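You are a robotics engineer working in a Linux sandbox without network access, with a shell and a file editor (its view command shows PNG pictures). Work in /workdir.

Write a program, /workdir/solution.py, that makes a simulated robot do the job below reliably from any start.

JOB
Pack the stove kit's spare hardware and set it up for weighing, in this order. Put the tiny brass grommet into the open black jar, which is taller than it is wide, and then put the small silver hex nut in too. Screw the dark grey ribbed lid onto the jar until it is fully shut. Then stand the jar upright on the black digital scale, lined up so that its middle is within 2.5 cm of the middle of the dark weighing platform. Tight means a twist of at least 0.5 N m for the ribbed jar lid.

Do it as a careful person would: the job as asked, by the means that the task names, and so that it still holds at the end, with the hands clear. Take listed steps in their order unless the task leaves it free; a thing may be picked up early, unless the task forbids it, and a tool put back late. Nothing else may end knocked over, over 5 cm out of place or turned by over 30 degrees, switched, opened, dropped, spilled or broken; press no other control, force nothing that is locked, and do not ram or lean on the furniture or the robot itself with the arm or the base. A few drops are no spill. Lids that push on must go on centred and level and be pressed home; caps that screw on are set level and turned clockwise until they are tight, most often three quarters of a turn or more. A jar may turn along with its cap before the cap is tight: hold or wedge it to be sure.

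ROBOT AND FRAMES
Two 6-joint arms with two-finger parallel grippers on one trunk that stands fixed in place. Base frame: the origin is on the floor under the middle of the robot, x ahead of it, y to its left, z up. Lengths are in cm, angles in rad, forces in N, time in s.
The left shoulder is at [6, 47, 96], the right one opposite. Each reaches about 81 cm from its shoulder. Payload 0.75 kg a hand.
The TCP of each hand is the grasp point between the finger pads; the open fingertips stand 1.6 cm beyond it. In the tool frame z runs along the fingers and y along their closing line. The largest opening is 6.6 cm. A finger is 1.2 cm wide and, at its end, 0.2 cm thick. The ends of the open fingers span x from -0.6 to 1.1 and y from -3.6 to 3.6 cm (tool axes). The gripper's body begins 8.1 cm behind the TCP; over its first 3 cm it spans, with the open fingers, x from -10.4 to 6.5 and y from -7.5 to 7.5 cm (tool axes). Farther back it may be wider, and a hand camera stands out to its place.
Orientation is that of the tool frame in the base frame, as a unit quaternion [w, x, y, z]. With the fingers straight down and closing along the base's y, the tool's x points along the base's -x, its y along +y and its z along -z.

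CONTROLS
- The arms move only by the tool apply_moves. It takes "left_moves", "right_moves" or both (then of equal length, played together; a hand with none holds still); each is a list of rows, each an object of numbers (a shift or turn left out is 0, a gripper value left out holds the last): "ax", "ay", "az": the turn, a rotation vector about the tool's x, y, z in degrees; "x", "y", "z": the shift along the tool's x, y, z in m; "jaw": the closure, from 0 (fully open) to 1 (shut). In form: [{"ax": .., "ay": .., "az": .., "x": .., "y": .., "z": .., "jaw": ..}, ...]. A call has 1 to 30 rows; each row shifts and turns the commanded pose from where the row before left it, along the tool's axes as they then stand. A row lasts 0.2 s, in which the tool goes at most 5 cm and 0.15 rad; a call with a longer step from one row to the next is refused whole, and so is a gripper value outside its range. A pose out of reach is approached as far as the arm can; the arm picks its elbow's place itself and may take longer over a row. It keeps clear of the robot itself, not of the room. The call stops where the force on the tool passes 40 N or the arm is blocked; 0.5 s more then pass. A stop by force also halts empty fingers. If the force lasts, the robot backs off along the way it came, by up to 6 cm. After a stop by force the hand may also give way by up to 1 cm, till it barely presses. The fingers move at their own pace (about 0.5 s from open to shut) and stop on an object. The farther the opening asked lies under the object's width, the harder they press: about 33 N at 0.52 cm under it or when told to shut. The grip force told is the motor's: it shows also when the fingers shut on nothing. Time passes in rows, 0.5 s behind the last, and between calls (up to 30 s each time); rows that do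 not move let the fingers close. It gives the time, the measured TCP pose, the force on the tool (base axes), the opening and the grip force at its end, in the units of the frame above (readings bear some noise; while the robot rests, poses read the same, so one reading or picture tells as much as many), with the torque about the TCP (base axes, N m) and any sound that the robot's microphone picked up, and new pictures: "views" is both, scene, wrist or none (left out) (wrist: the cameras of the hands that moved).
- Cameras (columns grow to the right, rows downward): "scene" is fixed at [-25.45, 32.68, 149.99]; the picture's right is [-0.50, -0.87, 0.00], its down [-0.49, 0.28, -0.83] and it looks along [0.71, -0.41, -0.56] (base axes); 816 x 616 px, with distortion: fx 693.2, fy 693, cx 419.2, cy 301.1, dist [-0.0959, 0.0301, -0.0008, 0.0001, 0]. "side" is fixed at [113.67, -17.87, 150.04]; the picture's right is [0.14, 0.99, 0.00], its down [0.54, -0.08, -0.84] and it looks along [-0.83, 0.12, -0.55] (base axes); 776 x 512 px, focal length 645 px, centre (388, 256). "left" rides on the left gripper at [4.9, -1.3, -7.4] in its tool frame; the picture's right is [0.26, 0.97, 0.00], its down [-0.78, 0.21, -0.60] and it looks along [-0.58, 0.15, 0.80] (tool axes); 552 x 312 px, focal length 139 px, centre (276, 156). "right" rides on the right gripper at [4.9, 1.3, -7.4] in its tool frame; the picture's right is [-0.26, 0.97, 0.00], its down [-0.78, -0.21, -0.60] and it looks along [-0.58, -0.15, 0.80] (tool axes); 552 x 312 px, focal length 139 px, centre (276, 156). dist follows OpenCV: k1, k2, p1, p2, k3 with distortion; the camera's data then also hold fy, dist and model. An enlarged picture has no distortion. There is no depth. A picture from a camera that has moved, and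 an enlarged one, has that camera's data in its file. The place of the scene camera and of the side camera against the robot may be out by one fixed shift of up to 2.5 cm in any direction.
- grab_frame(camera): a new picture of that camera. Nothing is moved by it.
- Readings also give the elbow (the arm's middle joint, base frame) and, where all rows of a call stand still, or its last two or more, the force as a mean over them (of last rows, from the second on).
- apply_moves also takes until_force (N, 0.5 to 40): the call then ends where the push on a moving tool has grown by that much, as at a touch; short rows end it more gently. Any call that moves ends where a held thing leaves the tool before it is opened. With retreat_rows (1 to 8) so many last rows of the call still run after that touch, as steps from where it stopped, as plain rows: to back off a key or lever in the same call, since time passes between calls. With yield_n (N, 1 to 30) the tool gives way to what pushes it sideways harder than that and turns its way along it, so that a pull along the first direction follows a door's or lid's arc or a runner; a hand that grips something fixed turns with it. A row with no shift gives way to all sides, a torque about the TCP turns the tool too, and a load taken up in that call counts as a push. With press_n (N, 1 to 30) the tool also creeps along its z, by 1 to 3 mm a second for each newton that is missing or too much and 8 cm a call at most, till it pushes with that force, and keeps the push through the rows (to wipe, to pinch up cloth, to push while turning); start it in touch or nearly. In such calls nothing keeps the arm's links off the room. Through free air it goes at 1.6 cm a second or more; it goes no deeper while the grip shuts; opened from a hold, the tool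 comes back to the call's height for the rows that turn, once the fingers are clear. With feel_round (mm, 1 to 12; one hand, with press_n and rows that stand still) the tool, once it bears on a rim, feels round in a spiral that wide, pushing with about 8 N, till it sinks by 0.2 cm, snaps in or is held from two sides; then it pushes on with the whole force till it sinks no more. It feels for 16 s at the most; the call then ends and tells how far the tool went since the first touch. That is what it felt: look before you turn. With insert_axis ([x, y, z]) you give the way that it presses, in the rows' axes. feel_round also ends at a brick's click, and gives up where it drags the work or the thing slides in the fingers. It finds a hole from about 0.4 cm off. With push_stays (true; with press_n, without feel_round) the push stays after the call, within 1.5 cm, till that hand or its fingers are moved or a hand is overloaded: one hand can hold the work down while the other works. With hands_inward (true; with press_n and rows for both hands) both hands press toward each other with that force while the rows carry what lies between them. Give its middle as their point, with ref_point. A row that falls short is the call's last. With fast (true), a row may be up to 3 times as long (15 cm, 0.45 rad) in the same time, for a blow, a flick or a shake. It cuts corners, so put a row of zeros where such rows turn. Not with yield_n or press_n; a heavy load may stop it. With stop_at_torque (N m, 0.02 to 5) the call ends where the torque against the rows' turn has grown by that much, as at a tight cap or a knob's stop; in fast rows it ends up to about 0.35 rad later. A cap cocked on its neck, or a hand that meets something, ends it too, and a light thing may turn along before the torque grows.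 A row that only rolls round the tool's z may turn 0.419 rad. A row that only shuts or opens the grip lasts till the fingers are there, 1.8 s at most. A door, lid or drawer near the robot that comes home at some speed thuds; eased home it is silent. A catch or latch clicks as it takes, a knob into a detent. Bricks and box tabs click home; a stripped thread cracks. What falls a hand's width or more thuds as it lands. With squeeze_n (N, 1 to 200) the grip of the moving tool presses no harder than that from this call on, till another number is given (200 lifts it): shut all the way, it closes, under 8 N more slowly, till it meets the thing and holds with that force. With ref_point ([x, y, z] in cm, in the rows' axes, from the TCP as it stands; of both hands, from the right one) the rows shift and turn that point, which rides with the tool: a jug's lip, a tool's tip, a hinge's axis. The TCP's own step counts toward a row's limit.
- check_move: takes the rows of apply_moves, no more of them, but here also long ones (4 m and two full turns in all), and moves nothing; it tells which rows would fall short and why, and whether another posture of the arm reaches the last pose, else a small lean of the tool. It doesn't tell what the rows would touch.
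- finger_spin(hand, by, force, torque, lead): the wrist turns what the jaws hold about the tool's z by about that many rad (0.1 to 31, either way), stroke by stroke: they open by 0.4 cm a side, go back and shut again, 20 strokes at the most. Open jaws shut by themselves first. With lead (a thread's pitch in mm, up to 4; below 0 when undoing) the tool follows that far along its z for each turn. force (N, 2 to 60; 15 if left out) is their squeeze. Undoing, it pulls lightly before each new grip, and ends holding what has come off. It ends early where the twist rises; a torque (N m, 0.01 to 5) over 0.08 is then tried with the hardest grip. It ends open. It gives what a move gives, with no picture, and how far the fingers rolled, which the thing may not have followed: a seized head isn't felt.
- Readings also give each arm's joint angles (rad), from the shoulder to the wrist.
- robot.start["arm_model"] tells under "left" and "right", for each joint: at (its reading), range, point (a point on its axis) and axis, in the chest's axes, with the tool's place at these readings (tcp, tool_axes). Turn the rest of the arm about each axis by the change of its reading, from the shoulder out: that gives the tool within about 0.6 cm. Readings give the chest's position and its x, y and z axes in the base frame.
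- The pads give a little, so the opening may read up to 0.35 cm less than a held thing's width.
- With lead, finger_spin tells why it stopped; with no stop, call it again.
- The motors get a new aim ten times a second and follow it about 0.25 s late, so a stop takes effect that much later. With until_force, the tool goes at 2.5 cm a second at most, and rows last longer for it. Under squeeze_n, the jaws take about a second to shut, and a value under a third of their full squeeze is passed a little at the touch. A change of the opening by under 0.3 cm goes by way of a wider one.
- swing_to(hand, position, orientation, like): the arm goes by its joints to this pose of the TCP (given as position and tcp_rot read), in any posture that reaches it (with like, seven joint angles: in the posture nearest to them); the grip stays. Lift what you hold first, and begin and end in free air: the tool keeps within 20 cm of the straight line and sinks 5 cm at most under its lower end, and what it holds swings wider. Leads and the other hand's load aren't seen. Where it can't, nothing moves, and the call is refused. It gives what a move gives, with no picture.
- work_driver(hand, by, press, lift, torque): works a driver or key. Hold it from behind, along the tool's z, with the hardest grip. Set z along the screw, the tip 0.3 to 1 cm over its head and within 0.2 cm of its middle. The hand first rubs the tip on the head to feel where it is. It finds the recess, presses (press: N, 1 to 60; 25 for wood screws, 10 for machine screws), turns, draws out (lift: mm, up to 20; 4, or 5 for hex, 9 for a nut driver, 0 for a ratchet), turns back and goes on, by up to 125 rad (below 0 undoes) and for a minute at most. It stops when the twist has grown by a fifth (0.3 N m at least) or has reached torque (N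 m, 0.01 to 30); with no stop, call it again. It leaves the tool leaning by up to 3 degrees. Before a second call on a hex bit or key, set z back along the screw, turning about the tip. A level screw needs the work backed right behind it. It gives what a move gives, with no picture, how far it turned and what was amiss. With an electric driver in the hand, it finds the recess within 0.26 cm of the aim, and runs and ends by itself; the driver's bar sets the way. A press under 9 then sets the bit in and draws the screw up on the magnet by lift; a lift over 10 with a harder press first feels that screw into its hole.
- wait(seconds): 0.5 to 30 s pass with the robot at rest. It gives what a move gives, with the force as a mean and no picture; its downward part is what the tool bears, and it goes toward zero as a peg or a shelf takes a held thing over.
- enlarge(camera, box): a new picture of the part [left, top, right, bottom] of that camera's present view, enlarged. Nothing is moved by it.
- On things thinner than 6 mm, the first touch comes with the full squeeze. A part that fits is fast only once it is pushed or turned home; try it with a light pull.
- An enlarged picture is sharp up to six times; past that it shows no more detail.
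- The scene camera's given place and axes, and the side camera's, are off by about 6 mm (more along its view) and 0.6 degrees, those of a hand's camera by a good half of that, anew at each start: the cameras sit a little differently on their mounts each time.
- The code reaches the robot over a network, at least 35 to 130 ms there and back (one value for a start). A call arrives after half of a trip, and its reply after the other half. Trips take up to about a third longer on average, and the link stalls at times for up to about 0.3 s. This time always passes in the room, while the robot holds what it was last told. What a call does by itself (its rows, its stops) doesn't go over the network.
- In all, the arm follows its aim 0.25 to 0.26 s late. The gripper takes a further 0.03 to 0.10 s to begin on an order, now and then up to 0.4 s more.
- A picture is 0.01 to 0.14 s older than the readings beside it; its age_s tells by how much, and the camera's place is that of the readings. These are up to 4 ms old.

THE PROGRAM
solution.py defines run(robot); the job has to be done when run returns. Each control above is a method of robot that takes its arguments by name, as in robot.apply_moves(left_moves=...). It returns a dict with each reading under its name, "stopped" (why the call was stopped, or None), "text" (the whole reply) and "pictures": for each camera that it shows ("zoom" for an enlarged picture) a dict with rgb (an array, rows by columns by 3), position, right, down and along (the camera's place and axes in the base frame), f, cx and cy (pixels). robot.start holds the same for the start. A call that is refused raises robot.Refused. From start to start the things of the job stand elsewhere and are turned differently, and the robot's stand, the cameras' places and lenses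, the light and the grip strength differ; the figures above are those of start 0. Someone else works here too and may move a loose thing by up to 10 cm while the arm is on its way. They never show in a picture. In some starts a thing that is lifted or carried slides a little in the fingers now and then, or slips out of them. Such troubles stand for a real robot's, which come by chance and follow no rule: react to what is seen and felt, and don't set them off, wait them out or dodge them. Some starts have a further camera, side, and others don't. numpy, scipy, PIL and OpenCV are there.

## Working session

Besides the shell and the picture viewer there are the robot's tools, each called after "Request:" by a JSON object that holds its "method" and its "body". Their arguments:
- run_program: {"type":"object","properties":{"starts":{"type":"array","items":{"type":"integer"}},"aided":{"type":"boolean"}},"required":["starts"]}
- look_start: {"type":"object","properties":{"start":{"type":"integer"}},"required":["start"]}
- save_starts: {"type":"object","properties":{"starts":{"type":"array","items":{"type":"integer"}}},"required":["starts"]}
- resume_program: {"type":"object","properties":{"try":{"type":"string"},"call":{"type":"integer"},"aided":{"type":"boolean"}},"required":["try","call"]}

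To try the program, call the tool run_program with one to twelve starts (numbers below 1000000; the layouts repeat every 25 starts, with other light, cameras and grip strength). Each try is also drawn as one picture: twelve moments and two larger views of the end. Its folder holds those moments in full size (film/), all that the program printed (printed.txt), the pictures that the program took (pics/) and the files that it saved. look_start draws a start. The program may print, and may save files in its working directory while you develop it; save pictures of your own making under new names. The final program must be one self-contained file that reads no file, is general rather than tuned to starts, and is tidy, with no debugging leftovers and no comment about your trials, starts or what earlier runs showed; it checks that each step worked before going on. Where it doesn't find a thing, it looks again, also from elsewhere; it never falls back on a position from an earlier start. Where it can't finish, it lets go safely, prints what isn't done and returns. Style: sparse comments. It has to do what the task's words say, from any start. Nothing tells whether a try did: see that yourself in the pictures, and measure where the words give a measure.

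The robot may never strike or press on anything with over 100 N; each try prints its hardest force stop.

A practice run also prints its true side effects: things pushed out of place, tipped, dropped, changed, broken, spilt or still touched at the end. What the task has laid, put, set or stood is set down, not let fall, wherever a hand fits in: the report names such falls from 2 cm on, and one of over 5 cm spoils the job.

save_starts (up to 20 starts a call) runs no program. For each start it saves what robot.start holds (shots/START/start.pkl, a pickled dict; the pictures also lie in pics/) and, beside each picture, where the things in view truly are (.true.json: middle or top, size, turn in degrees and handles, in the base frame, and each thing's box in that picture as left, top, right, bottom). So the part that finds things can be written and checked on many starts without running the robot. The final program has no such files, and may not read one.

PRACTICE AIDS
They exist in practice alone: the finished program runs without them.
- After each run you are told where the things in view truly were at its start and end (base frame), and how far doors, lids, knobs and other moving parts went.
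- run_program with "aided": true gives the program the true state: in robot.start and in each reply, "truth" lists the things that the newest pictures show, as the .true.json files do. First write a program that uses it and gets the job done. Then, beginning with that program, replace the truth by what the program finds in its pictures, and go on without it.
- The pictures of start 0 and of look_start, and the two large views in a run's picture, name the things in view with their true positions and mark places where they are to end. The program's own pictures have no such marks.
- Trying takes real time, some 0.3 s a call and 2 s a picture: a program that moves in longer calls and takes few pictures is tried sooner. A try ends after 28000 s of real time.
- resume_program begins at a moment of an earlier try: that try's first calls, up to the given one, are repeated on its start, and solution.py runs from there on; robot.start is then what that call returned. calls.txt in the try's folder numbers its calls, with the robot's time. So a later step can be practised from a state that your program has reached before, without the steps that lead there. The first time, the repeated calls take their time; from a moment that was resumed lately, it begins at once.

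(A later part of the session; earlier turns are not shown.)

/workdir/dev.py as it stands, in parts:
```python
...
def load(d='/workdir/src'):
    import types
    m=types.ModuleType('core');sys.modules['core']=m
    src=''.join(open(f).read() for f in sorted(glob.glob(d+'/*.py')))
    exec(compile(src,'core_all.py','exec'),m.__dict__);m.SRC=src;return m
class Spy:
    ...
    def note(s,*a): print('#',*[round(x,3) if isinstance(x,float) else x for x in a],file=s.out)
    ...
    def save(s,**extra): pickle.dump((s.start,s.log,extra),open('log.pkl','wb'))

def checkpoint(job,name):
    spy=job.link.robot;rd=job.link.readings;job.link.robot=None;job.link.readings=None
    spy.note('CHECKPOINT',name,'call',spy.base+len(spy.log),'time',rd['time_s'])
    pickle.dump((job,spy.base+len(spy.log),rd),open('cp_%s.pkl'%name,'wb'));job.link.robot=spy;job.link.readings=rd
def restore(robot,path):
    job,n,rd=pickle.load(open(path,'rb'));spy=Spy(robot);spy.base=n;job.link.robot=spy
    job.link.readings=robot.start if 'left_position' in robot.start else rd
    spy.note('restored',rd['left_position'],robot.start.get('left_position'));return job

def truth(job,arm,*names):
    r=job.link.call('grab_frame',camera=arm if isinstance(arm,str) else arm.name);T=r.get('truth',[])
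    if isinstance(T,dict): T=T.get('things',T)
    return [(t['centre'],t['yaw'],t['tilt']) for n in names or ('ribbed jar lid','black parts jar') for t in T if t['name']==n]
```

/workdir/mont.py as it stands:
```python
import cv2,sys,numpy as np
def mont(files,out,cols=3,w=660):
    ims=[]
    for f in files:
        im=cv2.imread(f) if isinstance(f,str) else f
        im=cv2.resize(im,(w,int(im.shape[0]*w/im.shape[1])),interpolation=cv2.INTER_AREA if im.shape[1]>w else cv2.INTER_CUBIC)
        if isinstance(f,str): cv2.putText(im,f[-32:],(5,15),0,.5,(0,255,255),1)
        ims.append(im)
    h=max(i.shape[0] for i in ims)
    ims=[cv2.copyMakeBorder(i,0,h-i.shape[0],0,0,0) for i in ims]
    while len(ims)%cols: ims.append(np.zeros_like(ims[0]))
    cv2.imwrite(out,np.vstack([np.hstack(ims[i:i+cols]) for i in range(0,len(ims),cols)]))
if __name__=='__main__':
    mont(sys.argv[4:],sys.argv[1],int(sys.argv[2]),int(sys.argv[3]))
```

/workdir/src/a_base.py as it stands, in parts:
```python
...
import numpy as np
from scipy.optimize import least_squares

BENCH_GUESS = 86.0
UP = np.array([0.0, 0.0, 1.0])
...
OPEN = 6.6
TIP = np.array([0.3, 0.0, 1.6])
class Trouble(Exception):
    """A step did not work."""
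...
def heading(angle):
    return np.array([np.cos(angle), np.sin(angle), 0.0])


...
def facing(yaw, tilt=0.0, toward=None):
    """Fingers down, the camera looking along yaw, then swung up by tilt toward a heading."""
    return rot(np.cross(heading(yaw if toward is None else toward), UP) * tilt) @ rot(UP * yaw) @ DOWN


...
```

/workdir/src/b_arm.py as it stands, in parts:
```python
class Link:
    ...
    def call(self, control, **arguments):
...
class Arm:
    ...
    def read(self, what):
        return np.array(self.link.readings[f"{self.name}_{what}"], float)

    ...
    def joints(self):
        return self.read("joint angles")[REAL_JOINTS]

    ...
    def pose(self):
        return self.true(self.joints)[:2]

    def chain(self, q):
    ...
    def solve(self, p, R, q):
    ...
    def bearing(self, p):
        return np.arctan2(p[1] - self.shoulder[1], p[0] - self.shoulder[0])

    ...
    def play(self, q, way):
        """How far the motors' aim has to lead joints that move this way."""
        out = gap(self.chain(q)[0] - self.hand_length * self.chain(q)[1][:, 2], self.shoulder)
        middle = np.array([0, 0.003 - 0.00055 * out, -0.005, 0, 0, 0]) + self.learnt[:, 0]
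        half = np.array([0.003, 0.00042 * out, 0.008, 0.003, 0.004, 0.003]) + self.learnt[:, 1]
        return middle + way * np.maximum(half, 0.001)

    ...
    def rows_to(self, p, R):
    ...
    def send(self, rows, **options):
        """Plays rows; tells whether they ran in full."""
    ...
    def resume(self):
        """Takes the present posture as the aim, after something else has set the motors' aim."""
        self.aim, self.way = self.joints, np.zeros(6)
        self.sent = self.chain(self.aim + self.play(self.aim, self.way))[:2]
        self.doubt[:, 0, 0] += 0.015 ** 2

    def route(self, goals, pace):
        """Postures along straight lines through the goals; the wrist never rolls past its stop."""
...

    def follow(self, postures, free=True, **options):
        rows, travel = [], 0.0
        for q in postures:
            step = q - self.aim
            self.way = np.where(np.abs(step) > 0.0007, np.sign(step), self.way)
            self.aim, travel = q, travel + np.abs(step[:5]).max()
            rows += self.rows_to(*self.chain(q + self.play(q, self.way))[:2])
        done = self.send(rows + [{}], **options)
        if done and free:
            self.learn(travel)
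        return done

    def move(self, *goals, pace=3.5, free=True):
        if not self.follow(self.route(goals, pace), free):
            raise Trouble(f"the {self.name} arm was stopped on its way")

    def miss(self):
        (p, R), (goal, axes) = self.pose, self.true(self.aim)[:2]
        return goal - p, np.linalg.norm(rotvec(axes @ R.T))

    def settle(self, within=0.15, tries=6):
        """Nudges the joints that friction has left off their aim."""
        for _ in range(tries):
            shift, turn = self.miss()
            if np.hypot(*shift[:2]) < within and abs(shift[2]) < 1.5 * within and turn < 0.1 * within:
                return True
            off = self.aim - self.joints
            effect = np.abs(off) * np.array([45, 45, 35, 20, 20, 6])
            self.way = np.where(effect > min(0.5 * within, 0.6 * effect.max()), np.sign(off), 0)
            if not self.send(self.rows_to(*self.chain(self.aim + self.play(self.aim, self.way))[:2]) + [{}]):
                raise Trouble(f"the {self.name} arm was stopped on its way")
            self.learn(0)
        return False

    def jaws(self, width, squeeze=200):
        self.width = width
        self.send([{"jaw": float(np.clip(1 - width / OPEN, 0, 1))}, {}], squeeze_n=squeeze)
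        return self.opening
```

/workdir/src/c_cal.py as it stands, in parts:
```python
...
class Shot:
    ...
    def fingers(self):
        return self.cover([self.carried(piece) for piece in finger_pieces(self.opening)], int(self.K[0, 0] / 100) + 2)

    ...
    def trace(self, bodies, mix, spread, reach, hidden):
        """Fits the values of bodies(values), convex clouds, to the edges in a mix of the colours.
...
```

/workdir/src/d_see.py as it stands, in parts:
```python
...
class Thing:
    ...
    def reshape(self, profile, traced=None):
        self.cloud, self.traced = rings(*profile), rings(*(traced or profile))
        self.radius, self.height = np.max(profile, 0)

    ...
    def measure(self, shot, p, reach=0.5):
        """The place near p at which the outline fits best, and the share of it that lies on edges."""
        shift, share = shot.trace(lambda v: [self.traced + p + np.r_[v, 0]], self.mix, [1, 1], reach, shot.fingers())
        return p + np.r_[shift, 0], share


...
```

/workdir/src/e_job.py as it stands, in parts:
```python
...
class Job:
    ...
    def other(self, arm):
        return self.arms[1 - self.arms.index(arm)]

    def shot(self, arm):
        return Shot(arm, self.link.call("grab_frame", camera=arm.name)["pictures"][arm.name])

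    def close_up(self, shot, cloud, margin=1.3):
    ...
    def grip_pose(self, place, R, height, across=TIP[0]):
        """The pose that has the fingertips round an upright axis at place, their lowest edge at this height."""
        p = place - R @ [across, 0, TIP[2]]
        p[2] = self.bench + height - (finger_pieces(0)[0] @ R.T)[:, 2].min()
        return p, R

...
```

Request:
{"method": "resume_program", "body": {"try": "009_start22", "call": 150, "aided": true}}

```text
start 22: the program ran to its end; ended at 263 s after 72 calls; force stops 0; side effects: rivet jar/cap is still touched; picture: runs/010_start22/film.png
truly, at the start (base frame, cm): brass grommet middle [43.2, 27.0, 86.4], turned 43.0 degrees; black parts jar middle [32.0, 17.9, 89.8], turned 21.0 degrees; nut middle [26.0, 13.6, 86.4], turned -9.0 degrees; scale platform top [62.2, 14.0, 87.8], turned -90.0 degrees; shallow black cup middle [52.8, 31.6, 87.1], turned -90.0 degrees; aluminium pot middle [61.1, 31.3, 89.1], turned -90.0 degrees; scale power button middle [54.2, 18.3, 87.6], slid to -0.0 (shut 0.0, open 0.2); aluminium heat sheet middle [59.4, 38.0, 86.1], turned -90.0 degrees; small mesh pot stand middle [63.9, 41.8, 88.0], turned -62.0 degrees; scale tare button middle [54.2, 9.7, 87.6], slid to -0.0 (shut 0.0, open 0.2); black digital scale middle [60.0, 14.0, 86.9], turned -90.0 degrees; sponge middle [54.0, -31.5, 87.6]; ribbed jar lid middle [43.0, 3.0, 86.8], turned -90.0 degrees; thermometer probe middle [75.6, 27.2, 98.1], turned -90.0 degrees; clear water bottle middle [75.2, 27.9, 95.8], turned -90.0 degrees; braided probe lead middle [76.3, 26.2, 93.7]
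truly, at the end (base frame, cm): brass grommet middle [32.4, 17.8, 86.8], turned 43.0 degrees; black parts jar middle [32.1, 17.9, 89.8], turned 41.0 degrees; nut middle [31.2, 17.7, 87.2], turned -83.0 degrees; scale platform top [62.2, 14.0, 87.8], turned -90.0 degrees; ribbed jar lid middle [32.1, 17.9, 93.1], turned 152.0 degrees; scale power button middle [54.2, 18.3, 87.6], slid to -0.0 (shut 0.0, open 0.2); scale tare button middle [54.2, 9.7, 87.6], slid to -0.0 (shut 0.0, open 0.2); shallow black cup middle [52.8, 31.6, 87.1], turned -90.0 degrees; black digital scale middle [60.0, 14.0, 86.9], turned -90.0 degrees; teaspoon middle [50.5, -15.0, 86.7], turned -87.0 degrees; aluminium pot middle [61.1, 31.3, 89.1], turned -90.0 degrees; aluminium heat sheet middle [59.4, 38.0, 86.1], turned -90.0 degrees; enamel mug middle [60.0, -12.0, 90.0], turned -120.0 degrees; white bottle cap middle [64.0, 0.5, 86.7], turned -90.0 degrees; small mesh pot stand middle [63.9, 41.8, 88.0], turned -62.0 degrees; dark weighing dish middle [75.3, 16.9, 87.5], turned -90.0 degrees
truly, parts that move: scale power button slides from 0 (shut) to 2 (open) mm: -0 at the start, -0 to -0 on the way, -0 at the end; scale tare button slides from 0 (shut) to 2 (open) mm: -0 at the start, -0 to -0 on the way, -0 at the end
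```

```bash
cd /workdir && cat runs/010_start22/out.txt | cut -c1-200 | sed 's/apply l//'
```

```text
# restored [31.95, 17.3, 96.35] [31.94, 17.3, 96.36]
151 182.9  25  [31.9, 17.32, 96.34] F [0.8, -1.1, 0.3] M 0.01 w 5.47 32.8
152 183.9  2  [31.95, 17.25, 96.57] F [-5.3, 6.0, -5.9] M -0.07 w 5.47 33.0
153 185.6  6  [32.02, 16.91, 95.29] F [2.6, -5.0, 19.7] M 0.01 w 5.47 32.8
# [-0.03  0.3  -0.92] [([32.1, 17.5, 94.0], 71.0, 13), ([32.0, 17.8, 89.8], 20.0, 0)]
155 187.3  5  [32.13, 16.86, 95.02] F [2.2, -4.4, 14.0] M 0.13 w 5.47 33.0
# 2.4 6.781 0.027 [([32.3, 17.4, 93.7], 49.0, 13), ([32.3, 17.6, 89.8], -2.0, 0)]
157 189.0  5  [32.1, 16.81, 95.02] F [3.8, -5.7, 15.4] M 0.13 w 5.47 32.6
# 2.0 6.782 0.029 [([32.2, 17.4, 93.7], 26.0, 13), ([32.3, 17.6, 89.8], -23.0, 0)]
159 190.6  5  [31.99, 16.75, 95.05] F [-1.9, 0.5, 11.7] M 0.18 w 5.47 32.9
# 1.6 6.725 0.029 [([32.1, 17.3, 93.7], 3.0, 13), ([32.3, 17.4, 89.8], -43.0, 0)]
161 192.3  5  [31.97, 16.78, 95.05] F [-1.3, 0.1, 12.6] M 0.15 w 5.47 33.4
# 1.2 6.802 0.029 [([32.1, 17.3, 93.7], -20.0, 13), ([32.3, 17.4, 89.8], -47.0, 0)]
163 193.9  5  [31.94, 16.79, 95.02] F [-1.9, -0.3, 13.4] M 0.14 w 5.47 32.6
# 0.8 6.801 0.026 [([32.1, 17.3, 93.7], -43.0, 13), ([32.3, 17.3, 89.8], -65.0, 0)]
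165 195.6  5  [31.88, 16.88, 95.02] F [-4.5, 1.6, 11.9] M 0.16 w 5.47 33.0
# 0.4 6.799 0.021 [([32.0, 17.4, 93.7], -66.0, 13), ([32.2, 17.3, 89.8], -87.0, 0)]
167 197.3  5  [31.93, 16.99, 95.0] F [2.6, -6.6, 17.5] M 0.16 w 5.47 33.0
# 0.0 6.798 0.02 [([32.1, 17.5, 93.7], -89.0, 13), ([32.2, 17.3, 89.8], -109.0, 0)]
169 198.9  5  [32.08, 17.07, 94.99] F [2.6, -4.6, 16.7] M 0.14 w 5.47 33.5
# -0.4 6.741 0.02 [([32.2, 17.6, 93.7], -112.0, 13), ([32.3, 17.4, 89.8], -130.0, 0)]
171 200.6  5  [32.09, 17.09, 94.97] F [0.9, -0.9, 15.3] M 0.17 w 5.47 32.8
# -0.8 6.741 0.019 [([32.2, 17.6, 93.7], -135.0, 12), ([32.2, 17.4, 89.8], -152.0, 0)]
173 202.3  5  [32.08, 17.1, 94.96] F [-0.6, 0.5, 12.2] M 0.12 w 5.47 33.3
# -1.2 6.741 0.018 [([32.2, 17.6, 93.7], -158.0, 12), ([32.1, 17.5, 89.8], -157.0, 0)]
175 203.9  5  [32.06, 17.12, 94.95] F [-1.0, 2.0, 12.1] M 0.16 w 5.47 33.1
# -1.6 6.663 0.016 [([32.1, 17.7, 93.7], 179.0, 12), ([32.1, 17.5, 89.8], -179.0, 0)]
177 205.6  5  [32.12, 17.09, 94.94] F [0.0, 0.1, 15.8] M 0.19 w 5.47 33.5
# -2.0 6.664 0.018 [([32.2, 17.6, 93.6], 156.0, 11), ([32.1, 17.6, 89.8], 160.0, 0)]
179 207.2  5  [32.16, 17.14, 94.91] F [1.7, -1.6, 12.8] M 0.14 w 5.47 33.3
# -2.4 6.664 0.017 [([32.3, 17.7, 93.6], 134.0, 11), ([32.1, 17.7, 89.8], 142.0, 0)]
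181 208.9  5  [32.19, 17.1, 94.91] F [1.0, -0.4, 12.2] M 0.09 w 5.47 33.2
# -2.8 6.665 0.021 [([32.3, 17.7, 93.6], 111.0, 10), ([32.2, 17.7, 89.8], 138.0, 0)]
183 210.0  2  [32.02, 17.29, 95.12] F [-3.0, 5.4, -6.8] M 0.08 w 5.47 32.9
184 211.1  2 {'squeeze_n': 200} [32.05, 17.25, 95.2] F [-2.4, 4.4, -7.2] M -0.01 w 6.58 0.0
185 217.9  30  [32.03, 17.18, 95.32] F [0.7, -0.9, -3.4] M -0.06 w 6.58 0.0
186 222.0  18  [32.06, 17.14, 95.39] F [2.0, -1.7, -0.8] M -0.09 w 6.58 0.0
187 223.0  2  [32.01, 17.21, 94.89] F [2.9, -1.4, 6.0] M 0.06 w 6.58 0.0
188 224.2  2 {'squeeze_n': 200} [32.01, 17.22, 94.87] F [-1.4, 2.7, 4.3] M 0.02 w 5.44 32.7
189 225.8  5  [32.03, 17.19, 94.86] F [1.0, -0.5, 10.8] M 0.12 w 5.44 33.2
# 2.4 6.659 0.01 [([32.1, 17.9, 93.4], 90.0, 0), ([32.1, 17.9, 89.8], 120.0, 0)]
191 227.4  5  [31.96, 17.12, 94.84] F [1.2, -2.8, 11.9] M 0.06 w 5.44 33.2
# 2.0 6.602 0.009 [([32.1, 17.8, 93.3], 67.0, 0), ([32.2, 17.8, 89.8], 114.0, 0)]
193 229.1  5  [31.93, 17.09, 94.82] F [-2.3, 2.0, 8.3] M 0.07 w 5.44 32.9
# 1.6 6.603 0.011 [([32.2, 17.7, 93.3], 44.0, 0), ([32.2, 17.7, 89.8], 109.0, 0)]
195 230.8  5  [31.93, 17.09, 94.82] F [2.4, -4.4, 13.8] M 0.18 w 5.44 32.9
# 1.2 6.603 0.012 [([32.2, 17.7, 93.3], 21.0, 0), ([32.2, 17.7, 89.8], 102.0, 0)]
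197 232.7  5  [31.93, 17.09, 94.8] F [0.3, -1.5, 11.0] M 0.12 w 5.44 32.8
# 0.8 6.602 0.012 [([32.2, 17.6, 93.3], -2.0, 0), ([32.2, 17.6, 89.8], 98.0, 0)]
199 234.3  5  [31.93, 17.1, 94.78] F [-3.1, 1.3, 7.1] M 0.06 w 5.44 33.0
# 0.4 6.468 0.008 [([32.2, 17.6, 93.3], -25.0, 0), ([32.1, 17.6, 89.8], 92.0, 0)]
201 236.0  5  [31.93, 17.13, 94.73] F [-2.6, 2.2, 9.9] M 0.13 w 5.44 33.1
# 0.0 6.468 0.01 [([32.1, 17.6, 93.2], -48.0, 0), ([32.1, 17.6, 89.8], 84.0, 0)]
203 237.6  5  [31.97, 17.13, 94.71] F [-1.9, 0.3, 10.5] M 0.11 w 5.44 33.2
# -0.4 6.468 0.011 [([32.1, 17.6, 93.2], -70.0, 0), ([32.1, 17.6, 89.8], 82.0, 0)]
205 239.3  5  [31.97, 17.13, 94.7] F [-3.1, 2.5, 7.5] M 0.07 w 5.44 33.2
# -0.8 6.468 0.01 [([32.1, 17.5, 93.2], -93.0, 0), ([32.1, 17.5, 89.8], 74.0, 0)]
207 241.0  5  [31.95, 17.09, 94.69] F [-3.4, 2.9, 6.1] M 0.06 w 5.44 32.6
# -1.2 6.469 0.013 [([32.0, 17.5, 93.2], -116.0, 0), ([32.0, 17.5, 89.8], 68.0, 0)]
209 242.6  5  [31.91, 17.02, 94.68] F [-3.1, 2.2, 8.6] M 0.1 w 5.44 32.7
# -1.6 6.469 0.011 [([31.9, 17.5, 93.2], -139.0, 1), ([31.9, 17.5, 89.8], 60.0, 0)]
211 244.3  5  [31.91, 17.02, 94.66] F [-2.8, 2.1, 7.5] M 0.09 w 5.44 33.2
# -2.0 6.391 0.008 [([31.9, 17.5, 93.2], -163.0, 1), ([31.9, 17.5, 89.8], 54.0, 0)]
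213 245.9  5  [31.9, 17.02, 94.64] F [-2.9, 2.0, 7.2] M 0.13 w 5.44 33.0
# -2.4 6.391 0.012 [([31.9, 17.6, 93.1], 175.0, 1), ([31.9, 17.6, 89.8], 51.0, 1)]
215 247.6  5  [31.93, 17.06, 94.62] F [-3.2, 0.5, 8.1] M 0.05 w 5.44 33.4
# -2.8 6.363 0.006 [([31.9, 17.7, 93.1], 152.0, 0), ([31.9, 17.7, 89.8], 41.0, 0)]
217 248.7  2  [31.93, 17.18, 94.8] F [-0.8, 1.0, -2.8] M 0.05 w 5.44 33.1
218 249.9  2 {'squeeze_n': 200} [32.0, 17.19, 94.83] F [-2.4, 0.3, -3.3] M -0.01 w 6.6 0.1
219 256.5  30  [32.07, 17.15, 94.9] F [1.0, -0.2, -1.3] M -0.03 w 6.6 0.0
220 260.7  18  [32.07, 17.15, 94.94] F [-0.7, 1.6, -2.0] M 0.0 w 6.6 0.1
221 261.7  2  [31.99, 17.23, 94.61] F [0.9, -1.8, 6.7] M 0.01 w 6.6 0.0
222 263.4  2 {'squeeze_n': 200} [31.98, 17.24, 94.58] F [-2.4, 2.2, 4.2] M 0.04 w 5.51 33.0
```

```bash
cd /workdir && python3 - <<'EOF'
b=open('src/b_arm.py').read()
b=b.replace('''    def miss(self):''','''    def swing(self, q):
        """Goes to a posture by the joints."""
        p, R, _ = self.chain(q + self.play(q, np.zeros(6)))
        x, y, z, w = Rotation.from_matrix(R).as_quat()
        reply = self.link.call("swing_to", hand=self.name, position=p.tolist(), orientation=[w, x, y, z],
                               like=np.insert(q, 2, 0).tolist())
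        if reply["stopped"] or np.abs(self.joints - q).max() > 0.3:
            self.resume()
            raise Trouble(f"the {self.name} arm didn't get to its posture")
        self.sent, self.aim, self.way = (p, R), q, np.zeros(6)

    def miss(self):''')
open('src/b_arm.py','w').write(b)
a=open('src/a_base.py').read()
a=a.replace('from scipy.optimize import least_squares\n','from scipy.optimize import least_squares\nfrom scipy.spatial.transform import Rotation\n')
open('src/a_base.py','w').write(a)
EOF
cat > solution.py <<'EOF'
import sys; sys.path.insert(0,'/workdir')
import dev; C=dev.load(); from core import *
import time,traceback
def run(robot):
    J=dev.restore(robot,'/workdir/runs/009_start22/cp_lid.pkl');spy=J.link.robot;L=J.link
    def side(): L.call('enlarge',camera='side',box=[330,130,590,330])
    try:
        arm=J.arms[0];lid=J.lid;jar=J.jar;o=J.other(arm);b=arm.bearing(jar.p);bo=o.bearing(jar.p)
        P=lambda h,yaw:J.grip_pose(jar.p,facing(yaw),h+.6,0)
        arm.move(P(6.4,b),pace=.5,free=False);arm.jaws(OPEN);spy.note(arm.miss()[0],dev.truth(J,o))
        arm.move(P(6.6,bo));arm.settle(.15)
        R=facing(bo,np.radians(75))
        H=lambda back,h:(jar.p-R@TIP-back*heading(bo)+h*UP,R)
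        q=o.solve(*H(9,12),np.array([o.aim[0],o.aim[1],o.aim[2],0,-.4,0]));spy.note('q',q,o.aim)
        o.swing(q);spy.note(o.joints,*o.miss())
        o.move(H(7,5.3));o.settle(.15);spy.note(o.joints,*o.miss())
        J.close_up(J.shot(o),jar.cloud+jar.p,1.5);L.call('grab_frame',camera='side');L.call('grab_frame',camera='scene')
        dev.checkpoint(J,'prehold')
        for back in (5,4,3,2,1,0):
            o.move(H(back,5.1),pace=1,free=False);spy.note(back,o.joints,*o.miss(),*arm.miss())
        J.shot(o);J.shot(arm);L.call('grab_frame',camera='side');L.call('grab_frame',camera='scene')
        o.jaws(0);spy.note(dev.truth(J,o))
        for d in(.3,.6,.9,0,-.3,-.6,-.9):
            arm.move(P(6.6,bo+d),free=False);spy.note(d,*o.miss(),*arm.miss())
    except Exception: traceback.print_exc(file=spy.out)
    finally:
        L.call('grab_frame',camera='side');L.call('grab_frame',camera='scene');spy.save(fix=[a.fix for a in J.arms],z=J.bench)
EOF
```

```text
(no output)
```

Request:
{"method": "resume_program", "body": {"try": "009_start22", "call": 150, "aided": true}}

```text
start 22: the program ran to its end; ended at 214 s after 39 calls; force stops 0; side effects: rivet jar is still touched; picture: runs/011_start22/film.png
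truly, at the start (base frame, cm): brass grommet middle [43.2, 27.0, 86.4], turned 43.0 degrees; black parts jar middle [32.0, 17.9, 89.8], turned 21.0 degrees; nut middle [26.0, 13.6, 86.4], turned -9.0 degrees; scale platform top [62.2, 14.0, 87.8], turned -90.0 degrees; shallow black cup middle [52.8, 31.6, 87.1], turned -90.0 degrees; aluminium pot middle [61.1, 31.3, 89.1], turned -90.0 degrees; scale power button middle [54.2, 18.3, 87.6], slid to -0.0 (shut 0.0, open 0.2); aluminium heat sheet middle [59.4, 38.0, 86.1], turned -90.0 degrees; small mesh pot stand middle [63.9, 41.8, 88.0], turned -62.0 degrees; scale tare button middle [54.2, 9.7, 87.6], slid to -0.0 (shut 0.0, open 0.2); black digital scale middle [60.0, 14.0, 86.9], turned -90.0 degrees; sponge middle [54.0, -31.5, 87.6]; ribbed jar lid middle [43.0, 3.0, 86.8], turned -90.0 degrees; thermometer probe middle [75.6, 27.2, 98.1], turned -90.0 degrees; clear water bottle middle [75.2, 27.9, 95.8], turned -90.0 degrees; braided probe lead middle [76.3, 26.2, 93.7]
truly, at the end (base frame, cm): black parts jar middle [32.5, 17.9, 89.8], turned 21.0 degrees; scale platform top [62.2, 14.0, 87.8], turned -90.0 degrees; ribbed jar lid middle [32.5, 17.9, 93.4], turned -87.0 degrees; scale power button middle [54.2, 18.3, 87.6], slid to -0.0 (shut 0.0, open 0.2); scale tare button middle [54.2, 9.7, 87.6], slid to -0.0 (shut 0.0, open 0.2); shallow black cup middle [52.8, 31.6, 87.1], turned -90.0 degrees; black digital scale middle [60.0, 14.0, 86.9], turned -90.0 degrees; aluminium pot middle [61.1, 31.3, 89.1], turned -90.0 degrees; aluminium heat sheet middle [59.4, 38.0, 86.1], turned -90.0 degrees; white bottle cap middle [64.0, 0.5, 86.7], turned -90.0 degrees; teaspoon middle [50.5, -15.0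, 86.7], turned -87.0 degrees; enamel mug middle [60.0, -12.0, 90.0], turned -120.0 degrees; small mesh pot stand middle [63.9, 41.8, 88.0], turned -62.0 degrees; dark weighing dish middle [75.3, 16.9, 87.5], turned -90.0 degrees; clear water bottle middle [75.2, 27.9, 95.8], turned -90.0 degrees; braided probe lead middle [76.3, 26.2, 93.7]
truly, parts that move: scale power button slides from 0 (shut) to 2 (open) mm: -0 at the start, -0 to -0 on the way, -0 at the end; scale tare button slides from 0 (shut) to 2 (open) mm: -0 at the start, -0 to -0 on the way, -0 at the end
```

```bash
cd /workdir && cat runs/011_start22/out.txt | cut -c1-330 | sed 's/apply //'; python3 mont.py v/a.png 3 660 $(ls runs/011_start22/pics/*.png | tail -12)
```

```text
# restored [31.95, 17.3, 96.35] [31.95, 17.29, 96.34]
151 178.9 l 5  [31.96, 17.2, 94.72] F [0.8, -2.9, 8.9] M 0.05 w 5.48 32.7
152 180.1 l 2 {'squeeze_n': 200} [31.96, 17.23, 94.59] F [0.1, 0.7, 4.1] M 0.02 w 6.6 0.1
# [-0.01 -0.01  0.03] [([32.1, 17.8, 93.4], -88.0, 0), ([32.1, 17.8, 89.8], 20.0, 0)]
154 184.5 l 19  [31.89, 17.3, 94.41] F [3.3, -3.8, 3.2] M -0.02 w 6.6 0.0
155 185.5 l 2  [31.86, 17.26, 94.59] F [0.8, 0.4, -9.6] M -0.05 w 6.6 0.0
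156 186.5 l 2  [31.95, 17.15, 94.81] F [0.4, -0.5, -7.6] M -0.04 w 6.6 0.1
# q [ 1.18  0.36  1.86  0.01 -0.37 -0.02] [ 1.18  0.28  1.89  0.01  0.13 -0.02]
157 187.8 swing r 0  [28.68, 7.35, 98.65] F [-5.6, -14.9, 2.0] M 0.07 w 6.62 0.0
# [ 1.18  0.34  1.87  0.04 -0.36 -0.05] [-0.23  0.46 -0.04] 0.018
158 189.1 r 3  [29.61, 9.34, 91.34] F [-5.8, -14.1, 5.8] M 0.02 w 6.62 0.1
159 190.1 r 2  [29.63, 9.56, 91.48] F [0.5, -0.1, -9.2] M 0.07 w 6.62 0.0
160 191.1 r 2  [29.45, 9.61, 91.79] F [5.7, 16.9, -9.3] M -0.03 w 6.62 0.0
161 192.1 r 2  [29.44, 9.61, 91.94] F [3.2, 6.4, -10.0] M 0.0 w 6.62 0.0
162 193.0 r 2  [29.43, 9.65, 92.06] F [1.7, 4.7, -0.1] M -0.03 w 6.62 0.0
163 194.0 r 2  [29.43, 9.65, 92.06] F [0.7, 4.5, 0.1] M -0.05 w 6.62 0.1
164 195.0 r 2  [29.38, 9.66, 92.07] F [0.3, 1.3, -1.6] M -0.05 w 6.62 0.2
# [ 1.18  0.55  1.8   0.01 -0.51 -0.02] [-0.11  0.   -0.07] 0.005
# CHECKPOINT prehold call 168 time 195.0
169 196.7 r 4  [30.16, 11.48, 91.75] F [-6.4, -17.1, 3.3] M 0.04 w 6.62 0.0
# 5 [ 1.18  0.6   1.71  0.02 -0.47 -0.04] [-0.16  0.06  0.03] 0.01 [-0.09  0.21 -0.32] 0.007
170 197.7 r 2  [30.54, 12.43, 91.72] F [-6.8, -17.0, 3.3] M -0.03 w 6.62 0.0
# 4 [ 1.18  0.63  1.66  0.02 -0.44 -0.04] [-0.18  0.04  0.02] 0.009 [-0.09  0.21 -0.32] 0.007
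171 198.7 r 2  [30.91, 13.35, 91.71] F [-6.3, -18.8, 3.6] M 0.05 w 6.62 0.0
# 3 [ 1.18  0.65  1.61  0.02 -0.42 -0.04] [-0.18  0.07  0.14] 0.01 [-0.09  0.21 -0.4 ] 0.009
172 199.7 r 2  [31.25, 14.29, 91.7] F [-6.7, -19.1, 4.1] M 0.05 w 6.62 0.1
# 2 [ 1.18  0.68  1.56  0.03 -0.39 -0.04] [-0.16  0.06  0.01] 0.011 [-0.09  0.21 -0.4 ] 0.009
173 200.7 r 2  [31.57, 15.17, 91.77] F [-8.2, -19.7, 3.1] M -0.01 w 6.62 0.1
# 1 [ 1.18  0.7   1.51  0.03 -0.37 -0.04] [-0.14  0.08 -0.06] 0.009 [-0.09  0.21 -0.4 ] 0.009
174 201.6 r 2  [31.95, 16.11, 91.77] F [-7.7, -19.4, 3.8] M 0.02 w 6.62 0.0
# 0 [ 1.18  0.73  1.45  0.03 -0.34 -0.04] [-0.14  0.11  0.02] 0.01 [-0.09  0.21 -0.4 ] 0.009
179 203.1 r 2 {'squeeze_n': 200} [31.86, 16.2, 91.81] F [-9.0, -18.3, 4.2] M -0.03 w 5.34 33.0
# [([32.4, 17.8, 93.4], -87.0, 0), ([32.4, 17.8, 89.8], 21.0, 0)]
181 204.6 l 4  [32.11, 16.98, 95.3] F [6.8, -8.8, -2.7] M -0.03 w 6.6 0.1
# 0.3 [-0.03 -0.04 -0.09] 0.006 [-0.08  0.23 -0.44] 0.01
182 206.0 l 4  [32.09, 17.0, 95.29] F [6.3, -6.5, -3.1] M -0.02 w 6.6 0.0
# 0.6 [-0.03 -0.03  0.05] 0.006 [-0.1   0.26 -0.44] 0.012
183 207.4 l 4  [32.1, 17.01, 95.31] F [2.8, -4.1, -3.3] M -0.03 w 6.6 0.1
# 0.9 [-0.05 -0.08 -0.04] 0.006 [-0.1   0.26 -0.52] 0.013
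184 209.8 l 9  [32.07, 17.07, 95.35] F [6.2, -8.2, -0.7] M -0.01 w 6.6 0.0
# 0 [-0.05 -0.12 -0.13] 0.008 [-0.02  0.15 -0.46] 0.008
185 211.2 l 4  [32.08, 17.05, 95.36] F [7.5, -8.8, 0.3] M 0.03 w 6.6 0.0
# -0.3 [-0.05 -0.11  0.01] 0.008 [-0.06  0.17 -0.46] 0.013
186 212.7 l 4  [32.06, 17.06, 95.38] F [3.8, -4.7, -2.9] M -0.06 w 6.6 0.1
# -0.6 [-0.06 -0.16 -0.08] 0.008 [-0.06  0.17 -0.54] 0.012
187 214.0 l 4  [32.11, 17.08, 95.39] F [6.4, -7.3, -0.8] M 0.11 w 6.6 0.1
# -0.9 [-0.06 -0.16 -0.08] 0.008 [-0.07  0.17 -0.54] 0.013
```

View /workdir/v/a.png

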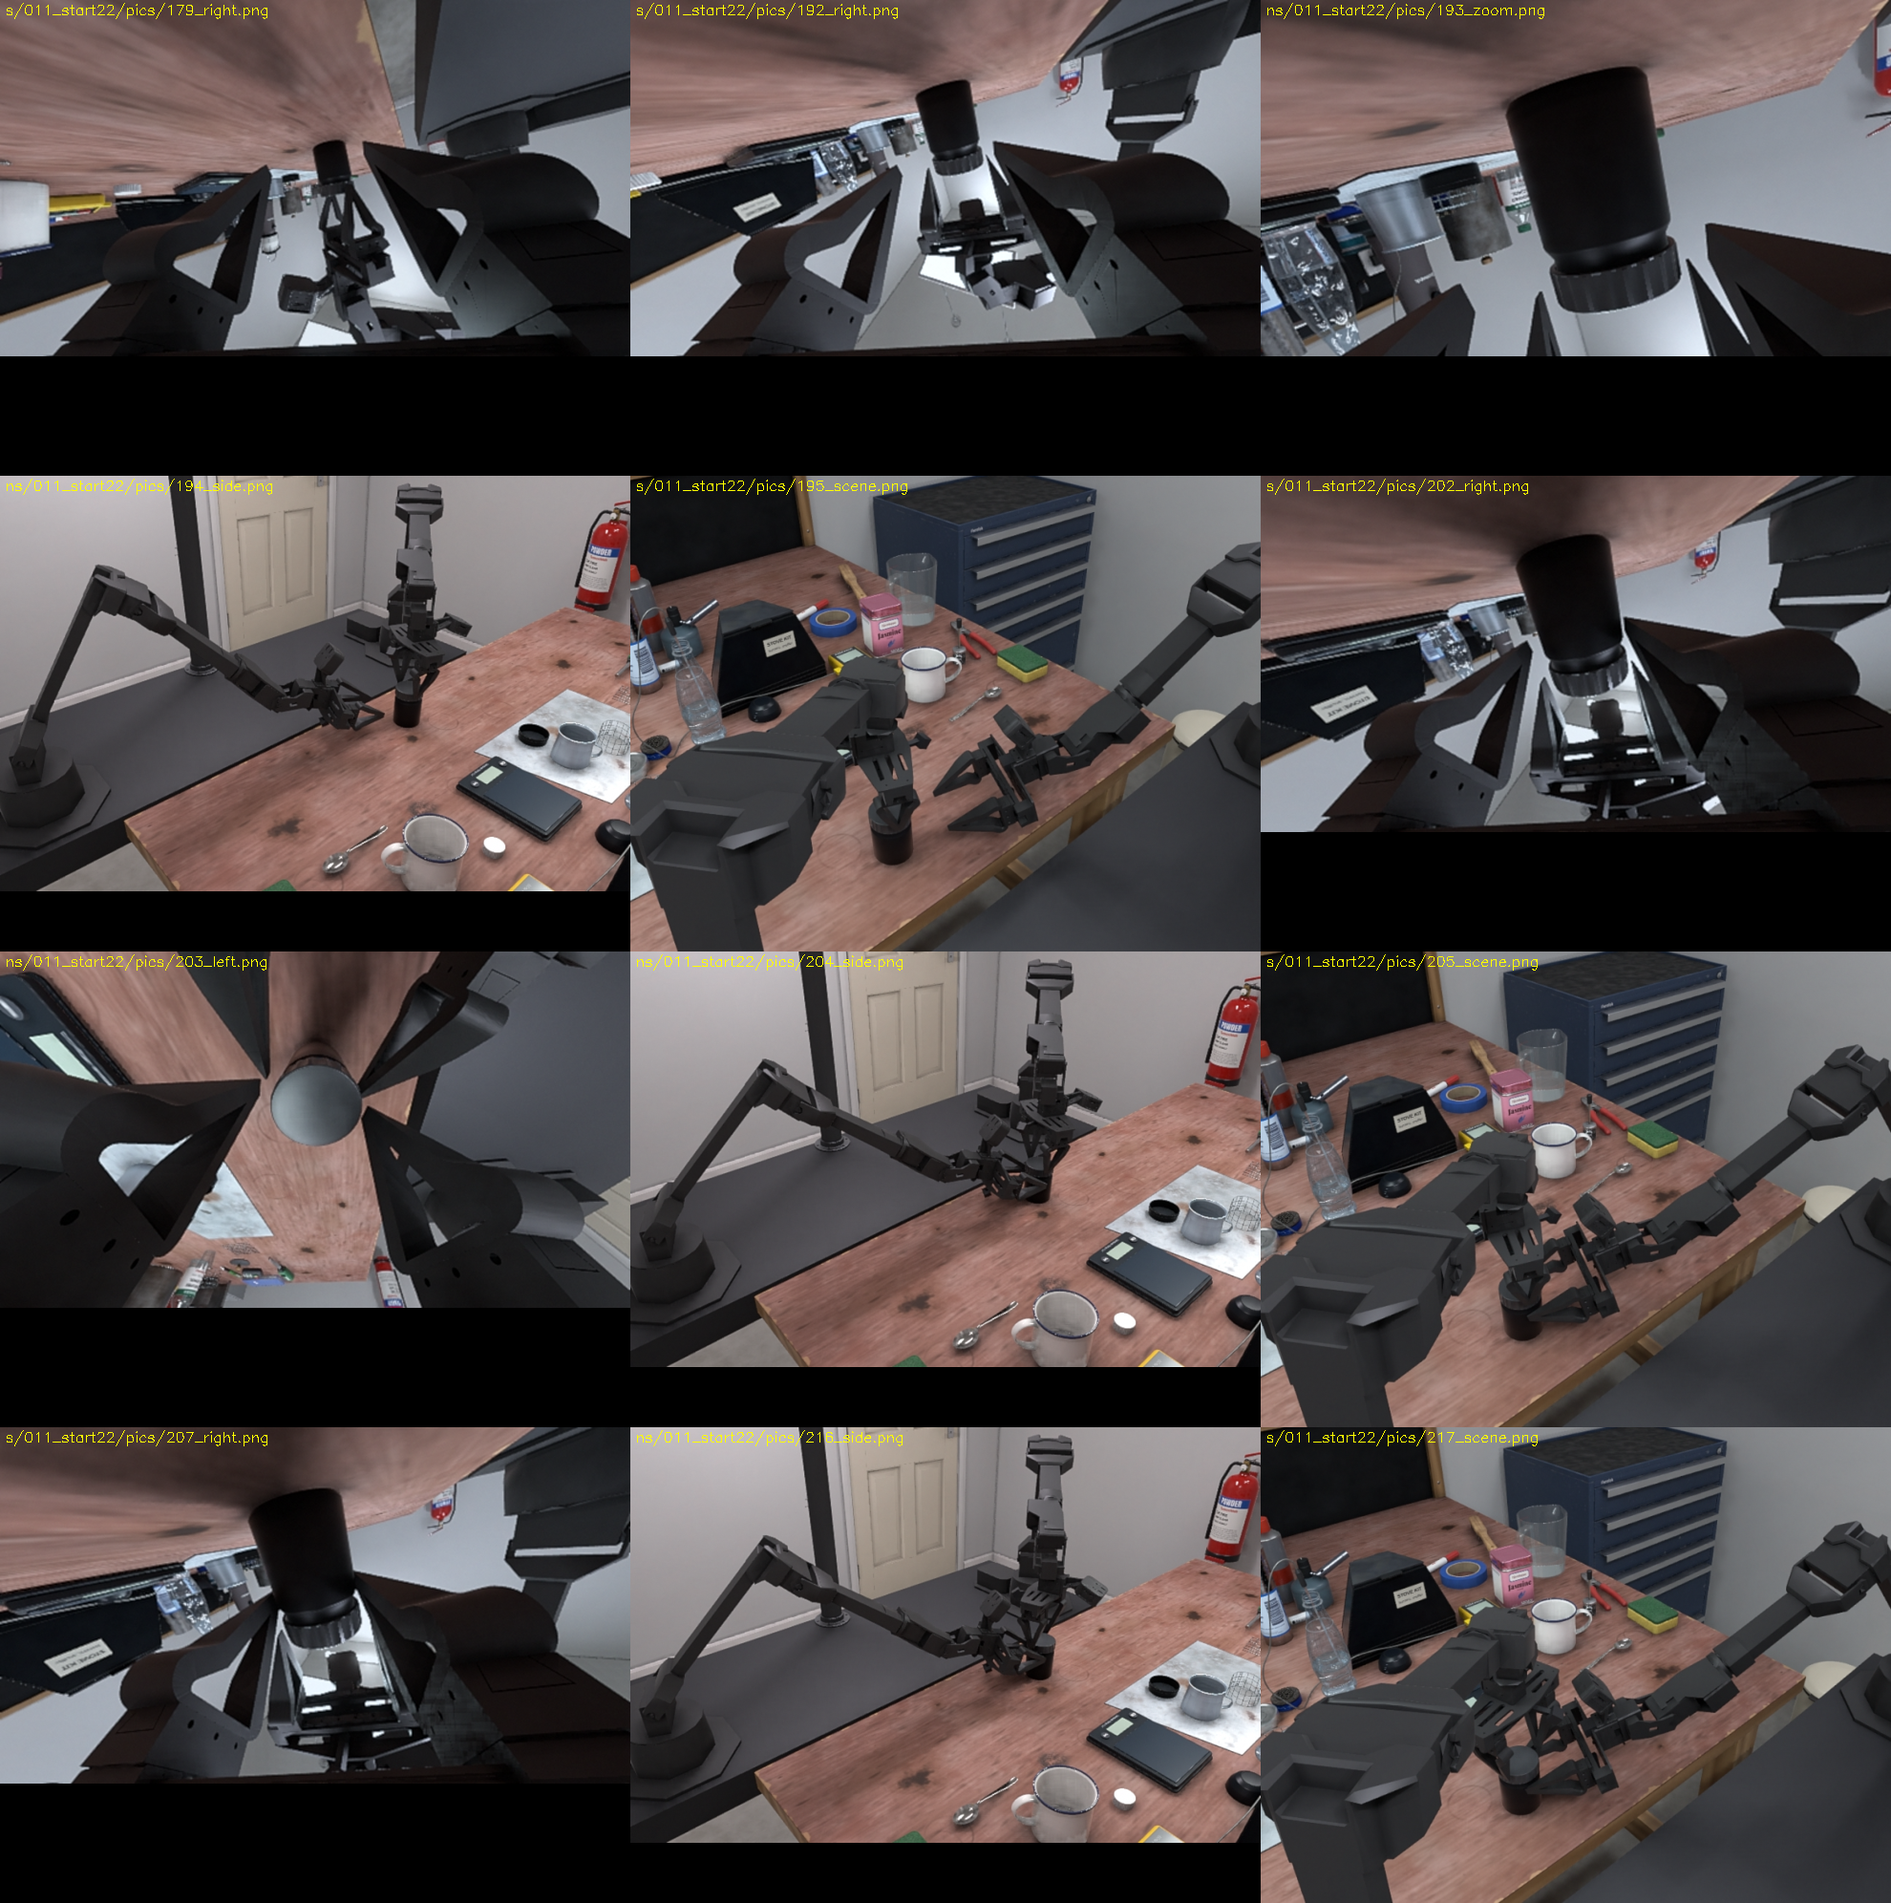

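```bash
cd /workdir && python3 - <<'EOF'
b=open('src/b_arm.py').read()
b=b.replace("""        done = self.send(rows + [{}], **options)
""","""        done = self.send(rows + self.relax(), **options)
""")
b=b.replace('''    def follow(self''','''    def relax(self):
        """Rows that wait for the joints and then take the lead off them, lest they creep on."""
        return [{}, {}] + self.rows_to(*self.chain(self.aim + self.play(self.aim, np.zeros(6)))[:2])

    def follow(self''')
b=b.replace("self.play(self.aim, self.way))[:2]) + [{}]):","self.play(self.aim, self.way))[:2]) + self.relax()):")
b=b.replace("""        rows, travel = [], 0.0
""","""        rows, travel, self.way = [], 0.0, np.zeros(6)
""")
open('src/b_arm.py','w').write(b)
EOF
cat > solution.py <<'EOF'
import sys; sys.path.insert(0,'/workdir')
import dev; C=dev.load(); from core import *
import time,traceback
def run(robot):
    J=dev.restore(robot,'/workdir/runs/011_start22/cp_prehold.pkl');spy=J.link.robot;L=J.link
    try:
        arm=J.arms[0];lid=J.lid;jar=J.jar;o=J.other(arm);b=arm.bearing(jar.p);bo=o.bearing(jar.p)
        at=jar.p.copy()
        P=lambda h,yaw:J.grip_pose(at,facing(yaw),h+.6,0)
        arm.move(P(7.5,bo));spy.note(*arm.miss());arm.settle(.15)
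        R=facing(bo,np.radians(75))
        z=J.close_up(J.shot(o),jar.cloud+jar.p,1.5);jar.reshape([(2.8,0),(2.8,5.6)]);pj,share=jar.measure(z,jar.p);spy.note('jar by holder',pj,jar.p,share)
        H=lambda back,h:(pj-R@TIP-back*heading(bo)+h*UP,R)
        o.move(H(3.5,5.1),pace=1.5);spy.note(*o.miss());o.settle(.15);o.move(H(-.1,5.1),pace=1.2);spy.note(*o.miss())
        o.jaws(0);spy.note(*o.miss(),dev.truth(J,o))
        z=J.close_up(J.shot(arm),lid.cloud+jar.p+6.5*UP,1.5)
        sh,share=z.trace(lambda v:[lid.cloud+jar.p+6.5*UP+np.r_[v,0]],lid.mix,[.5,.5],.5,z.fingers());spy.note('lid',sh,share);at=jar.p+np.r_[sh,0]
        h=6.4
        for k in range(5):
            arm.move(P(h,bo+.7));spy.note(*arm.miss());arm.settle(.15);arm.jaws(0);spy.note('shut',*arm.miss(),*o.miss())
            for d in np.arange(.5,-.71,-.2):
                arm.follow(arm.route([P(h-.25,bo+d)],1),False);m=arm.read('moment')[2]
                spy.note(round(d,1),round(arm.pose[0][2]-J.bench-2.2,2),'lag',(arm.aim-arm.joints)[5],'M',m,o.read('moment')[2],dev.truth(J,o),o.miss()[0])
                if abs(m)>1.3: break
            if abs(m)>1.3: break
            arm.jaws(OPEN);h-=.07
    except Exception: traceback.print_exc(file=spy.out)
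    finally:
        spy.save(fix=[a.fix for a in J.arms],z=J.bench)
EOF
```

```text
(no output)
```

Request:
{"method": "resume_program", "body": {"try": "011_start22", "call": 168, "aided": true}}

```text
start 22: the program ran to its end; ended at 276 s after 77 calls; force stops 0; side effects: rivet jar is still touched; rivet jar/cap is still touched; picture: runs/012_start22/film.png
truly, at the start (base frame, cm): brass grommet middle [43.2, 27.0, 86.4], turned 43.0 degrees; black parts jar middle [32.0, 17.9, 89.8], turned 21.0 degrees; nut middle [26.0, 13.6, 86.4], turned -9.0 degrees; scale platform top [62.2, 14.0, 87.8], turned -90.0 degrees; shallow black cup middle [52.8, 31.6, 87.1], turned -90.0 degrees; aluminium pot middle [61.1, 31.3, 89.1], turned -90.0 degrees; scale power button middle [54.2, 18.3, 87.6], slid to -0.0 (shut 0.0, open 0.2); aluminium heat sheet middle [59.4, 38.0, 86.1], turned -90.0 degrees; small mesh pot stand middle [63.9, 41.8, 88.0], turned -62.0 degrees; scale tare button middle [54.2, 9.7, 87.6], slid to -0.0 (shut 0.0, open 0.2); black digital scale middle [60.0, 14.0, 86.9], turned -90.0 degrees; sponge middle [54.0, -31.5, 87.6]; ribbed jar lid middle [43.0, 3.0, 86.8], turned -90.0 degrees; thermometer probe middle [75.6, 27.2, 98.1], turned -90.0 degrees; clear water bottle middle [75.2, 27.9, 95.8], turned -90.0 degrees; braided probe lead middle [76.3, 26.2, 93.7]
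truly, at the end (base frame, cm): black parts jar middle [32.5, 17.6, 89.9], turned 11.0 degrees; scale platform top [62.2, 14.0, 87.8], turned -90.0 degrees; ribbed jar lid middle [32.4, 17.5, 93.1], turned -8.0 degrees; scale power button middle [54.2, 18.3, 87.6], slid to -0.0 (shut 0.0, open 0.2); scale tare button middle [54.2, 9.7, 87.6], slid to -0.0 (shut 0.0, open 0.2); shallow black cup middle [52.8, 31.6, 87.1], turned -90.0 degrees; black digital scale middle [60.0, 14.0, 86.9], turned -90.0 degrees; aluminium pot middle [61.1, 31.3, 89.1], turned -90.0 degrees; aluminium heat sheet middle [59.4, 38.0, 86.1], turned -90.0 degrees; white bottle cap middle [64.0, 0.5, 86.7], turned -90.0 degrees; teaspoon middle [50.5, -15.0, 86.7], turned -87.0 degrees; enamel mug middle [60.0, -12.0, 90.0], turned -120.0 degrees; small mesh pot stand middle [63.9, 41.8, 88.0], turned -62.0 degrees; dark weighing dish middle [75.3, 16.9, 87.5], turned -90.0 degrees; clear water bottle middle [75.2, 27.9, 95.8], turned -90.0 degrees; braided probe lead middle [76.3, 26.2, 93.7]
truly, parts that move: scale power button slides from 0 (shut) to 2 (open) mm: -0 at the start, -0 to -0 on the way, -0 at the end; scale tare button slides from 0 (shut) to 2 (open) mm: -0 at the start, -0 to -0 on the way, -0 at the end
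```

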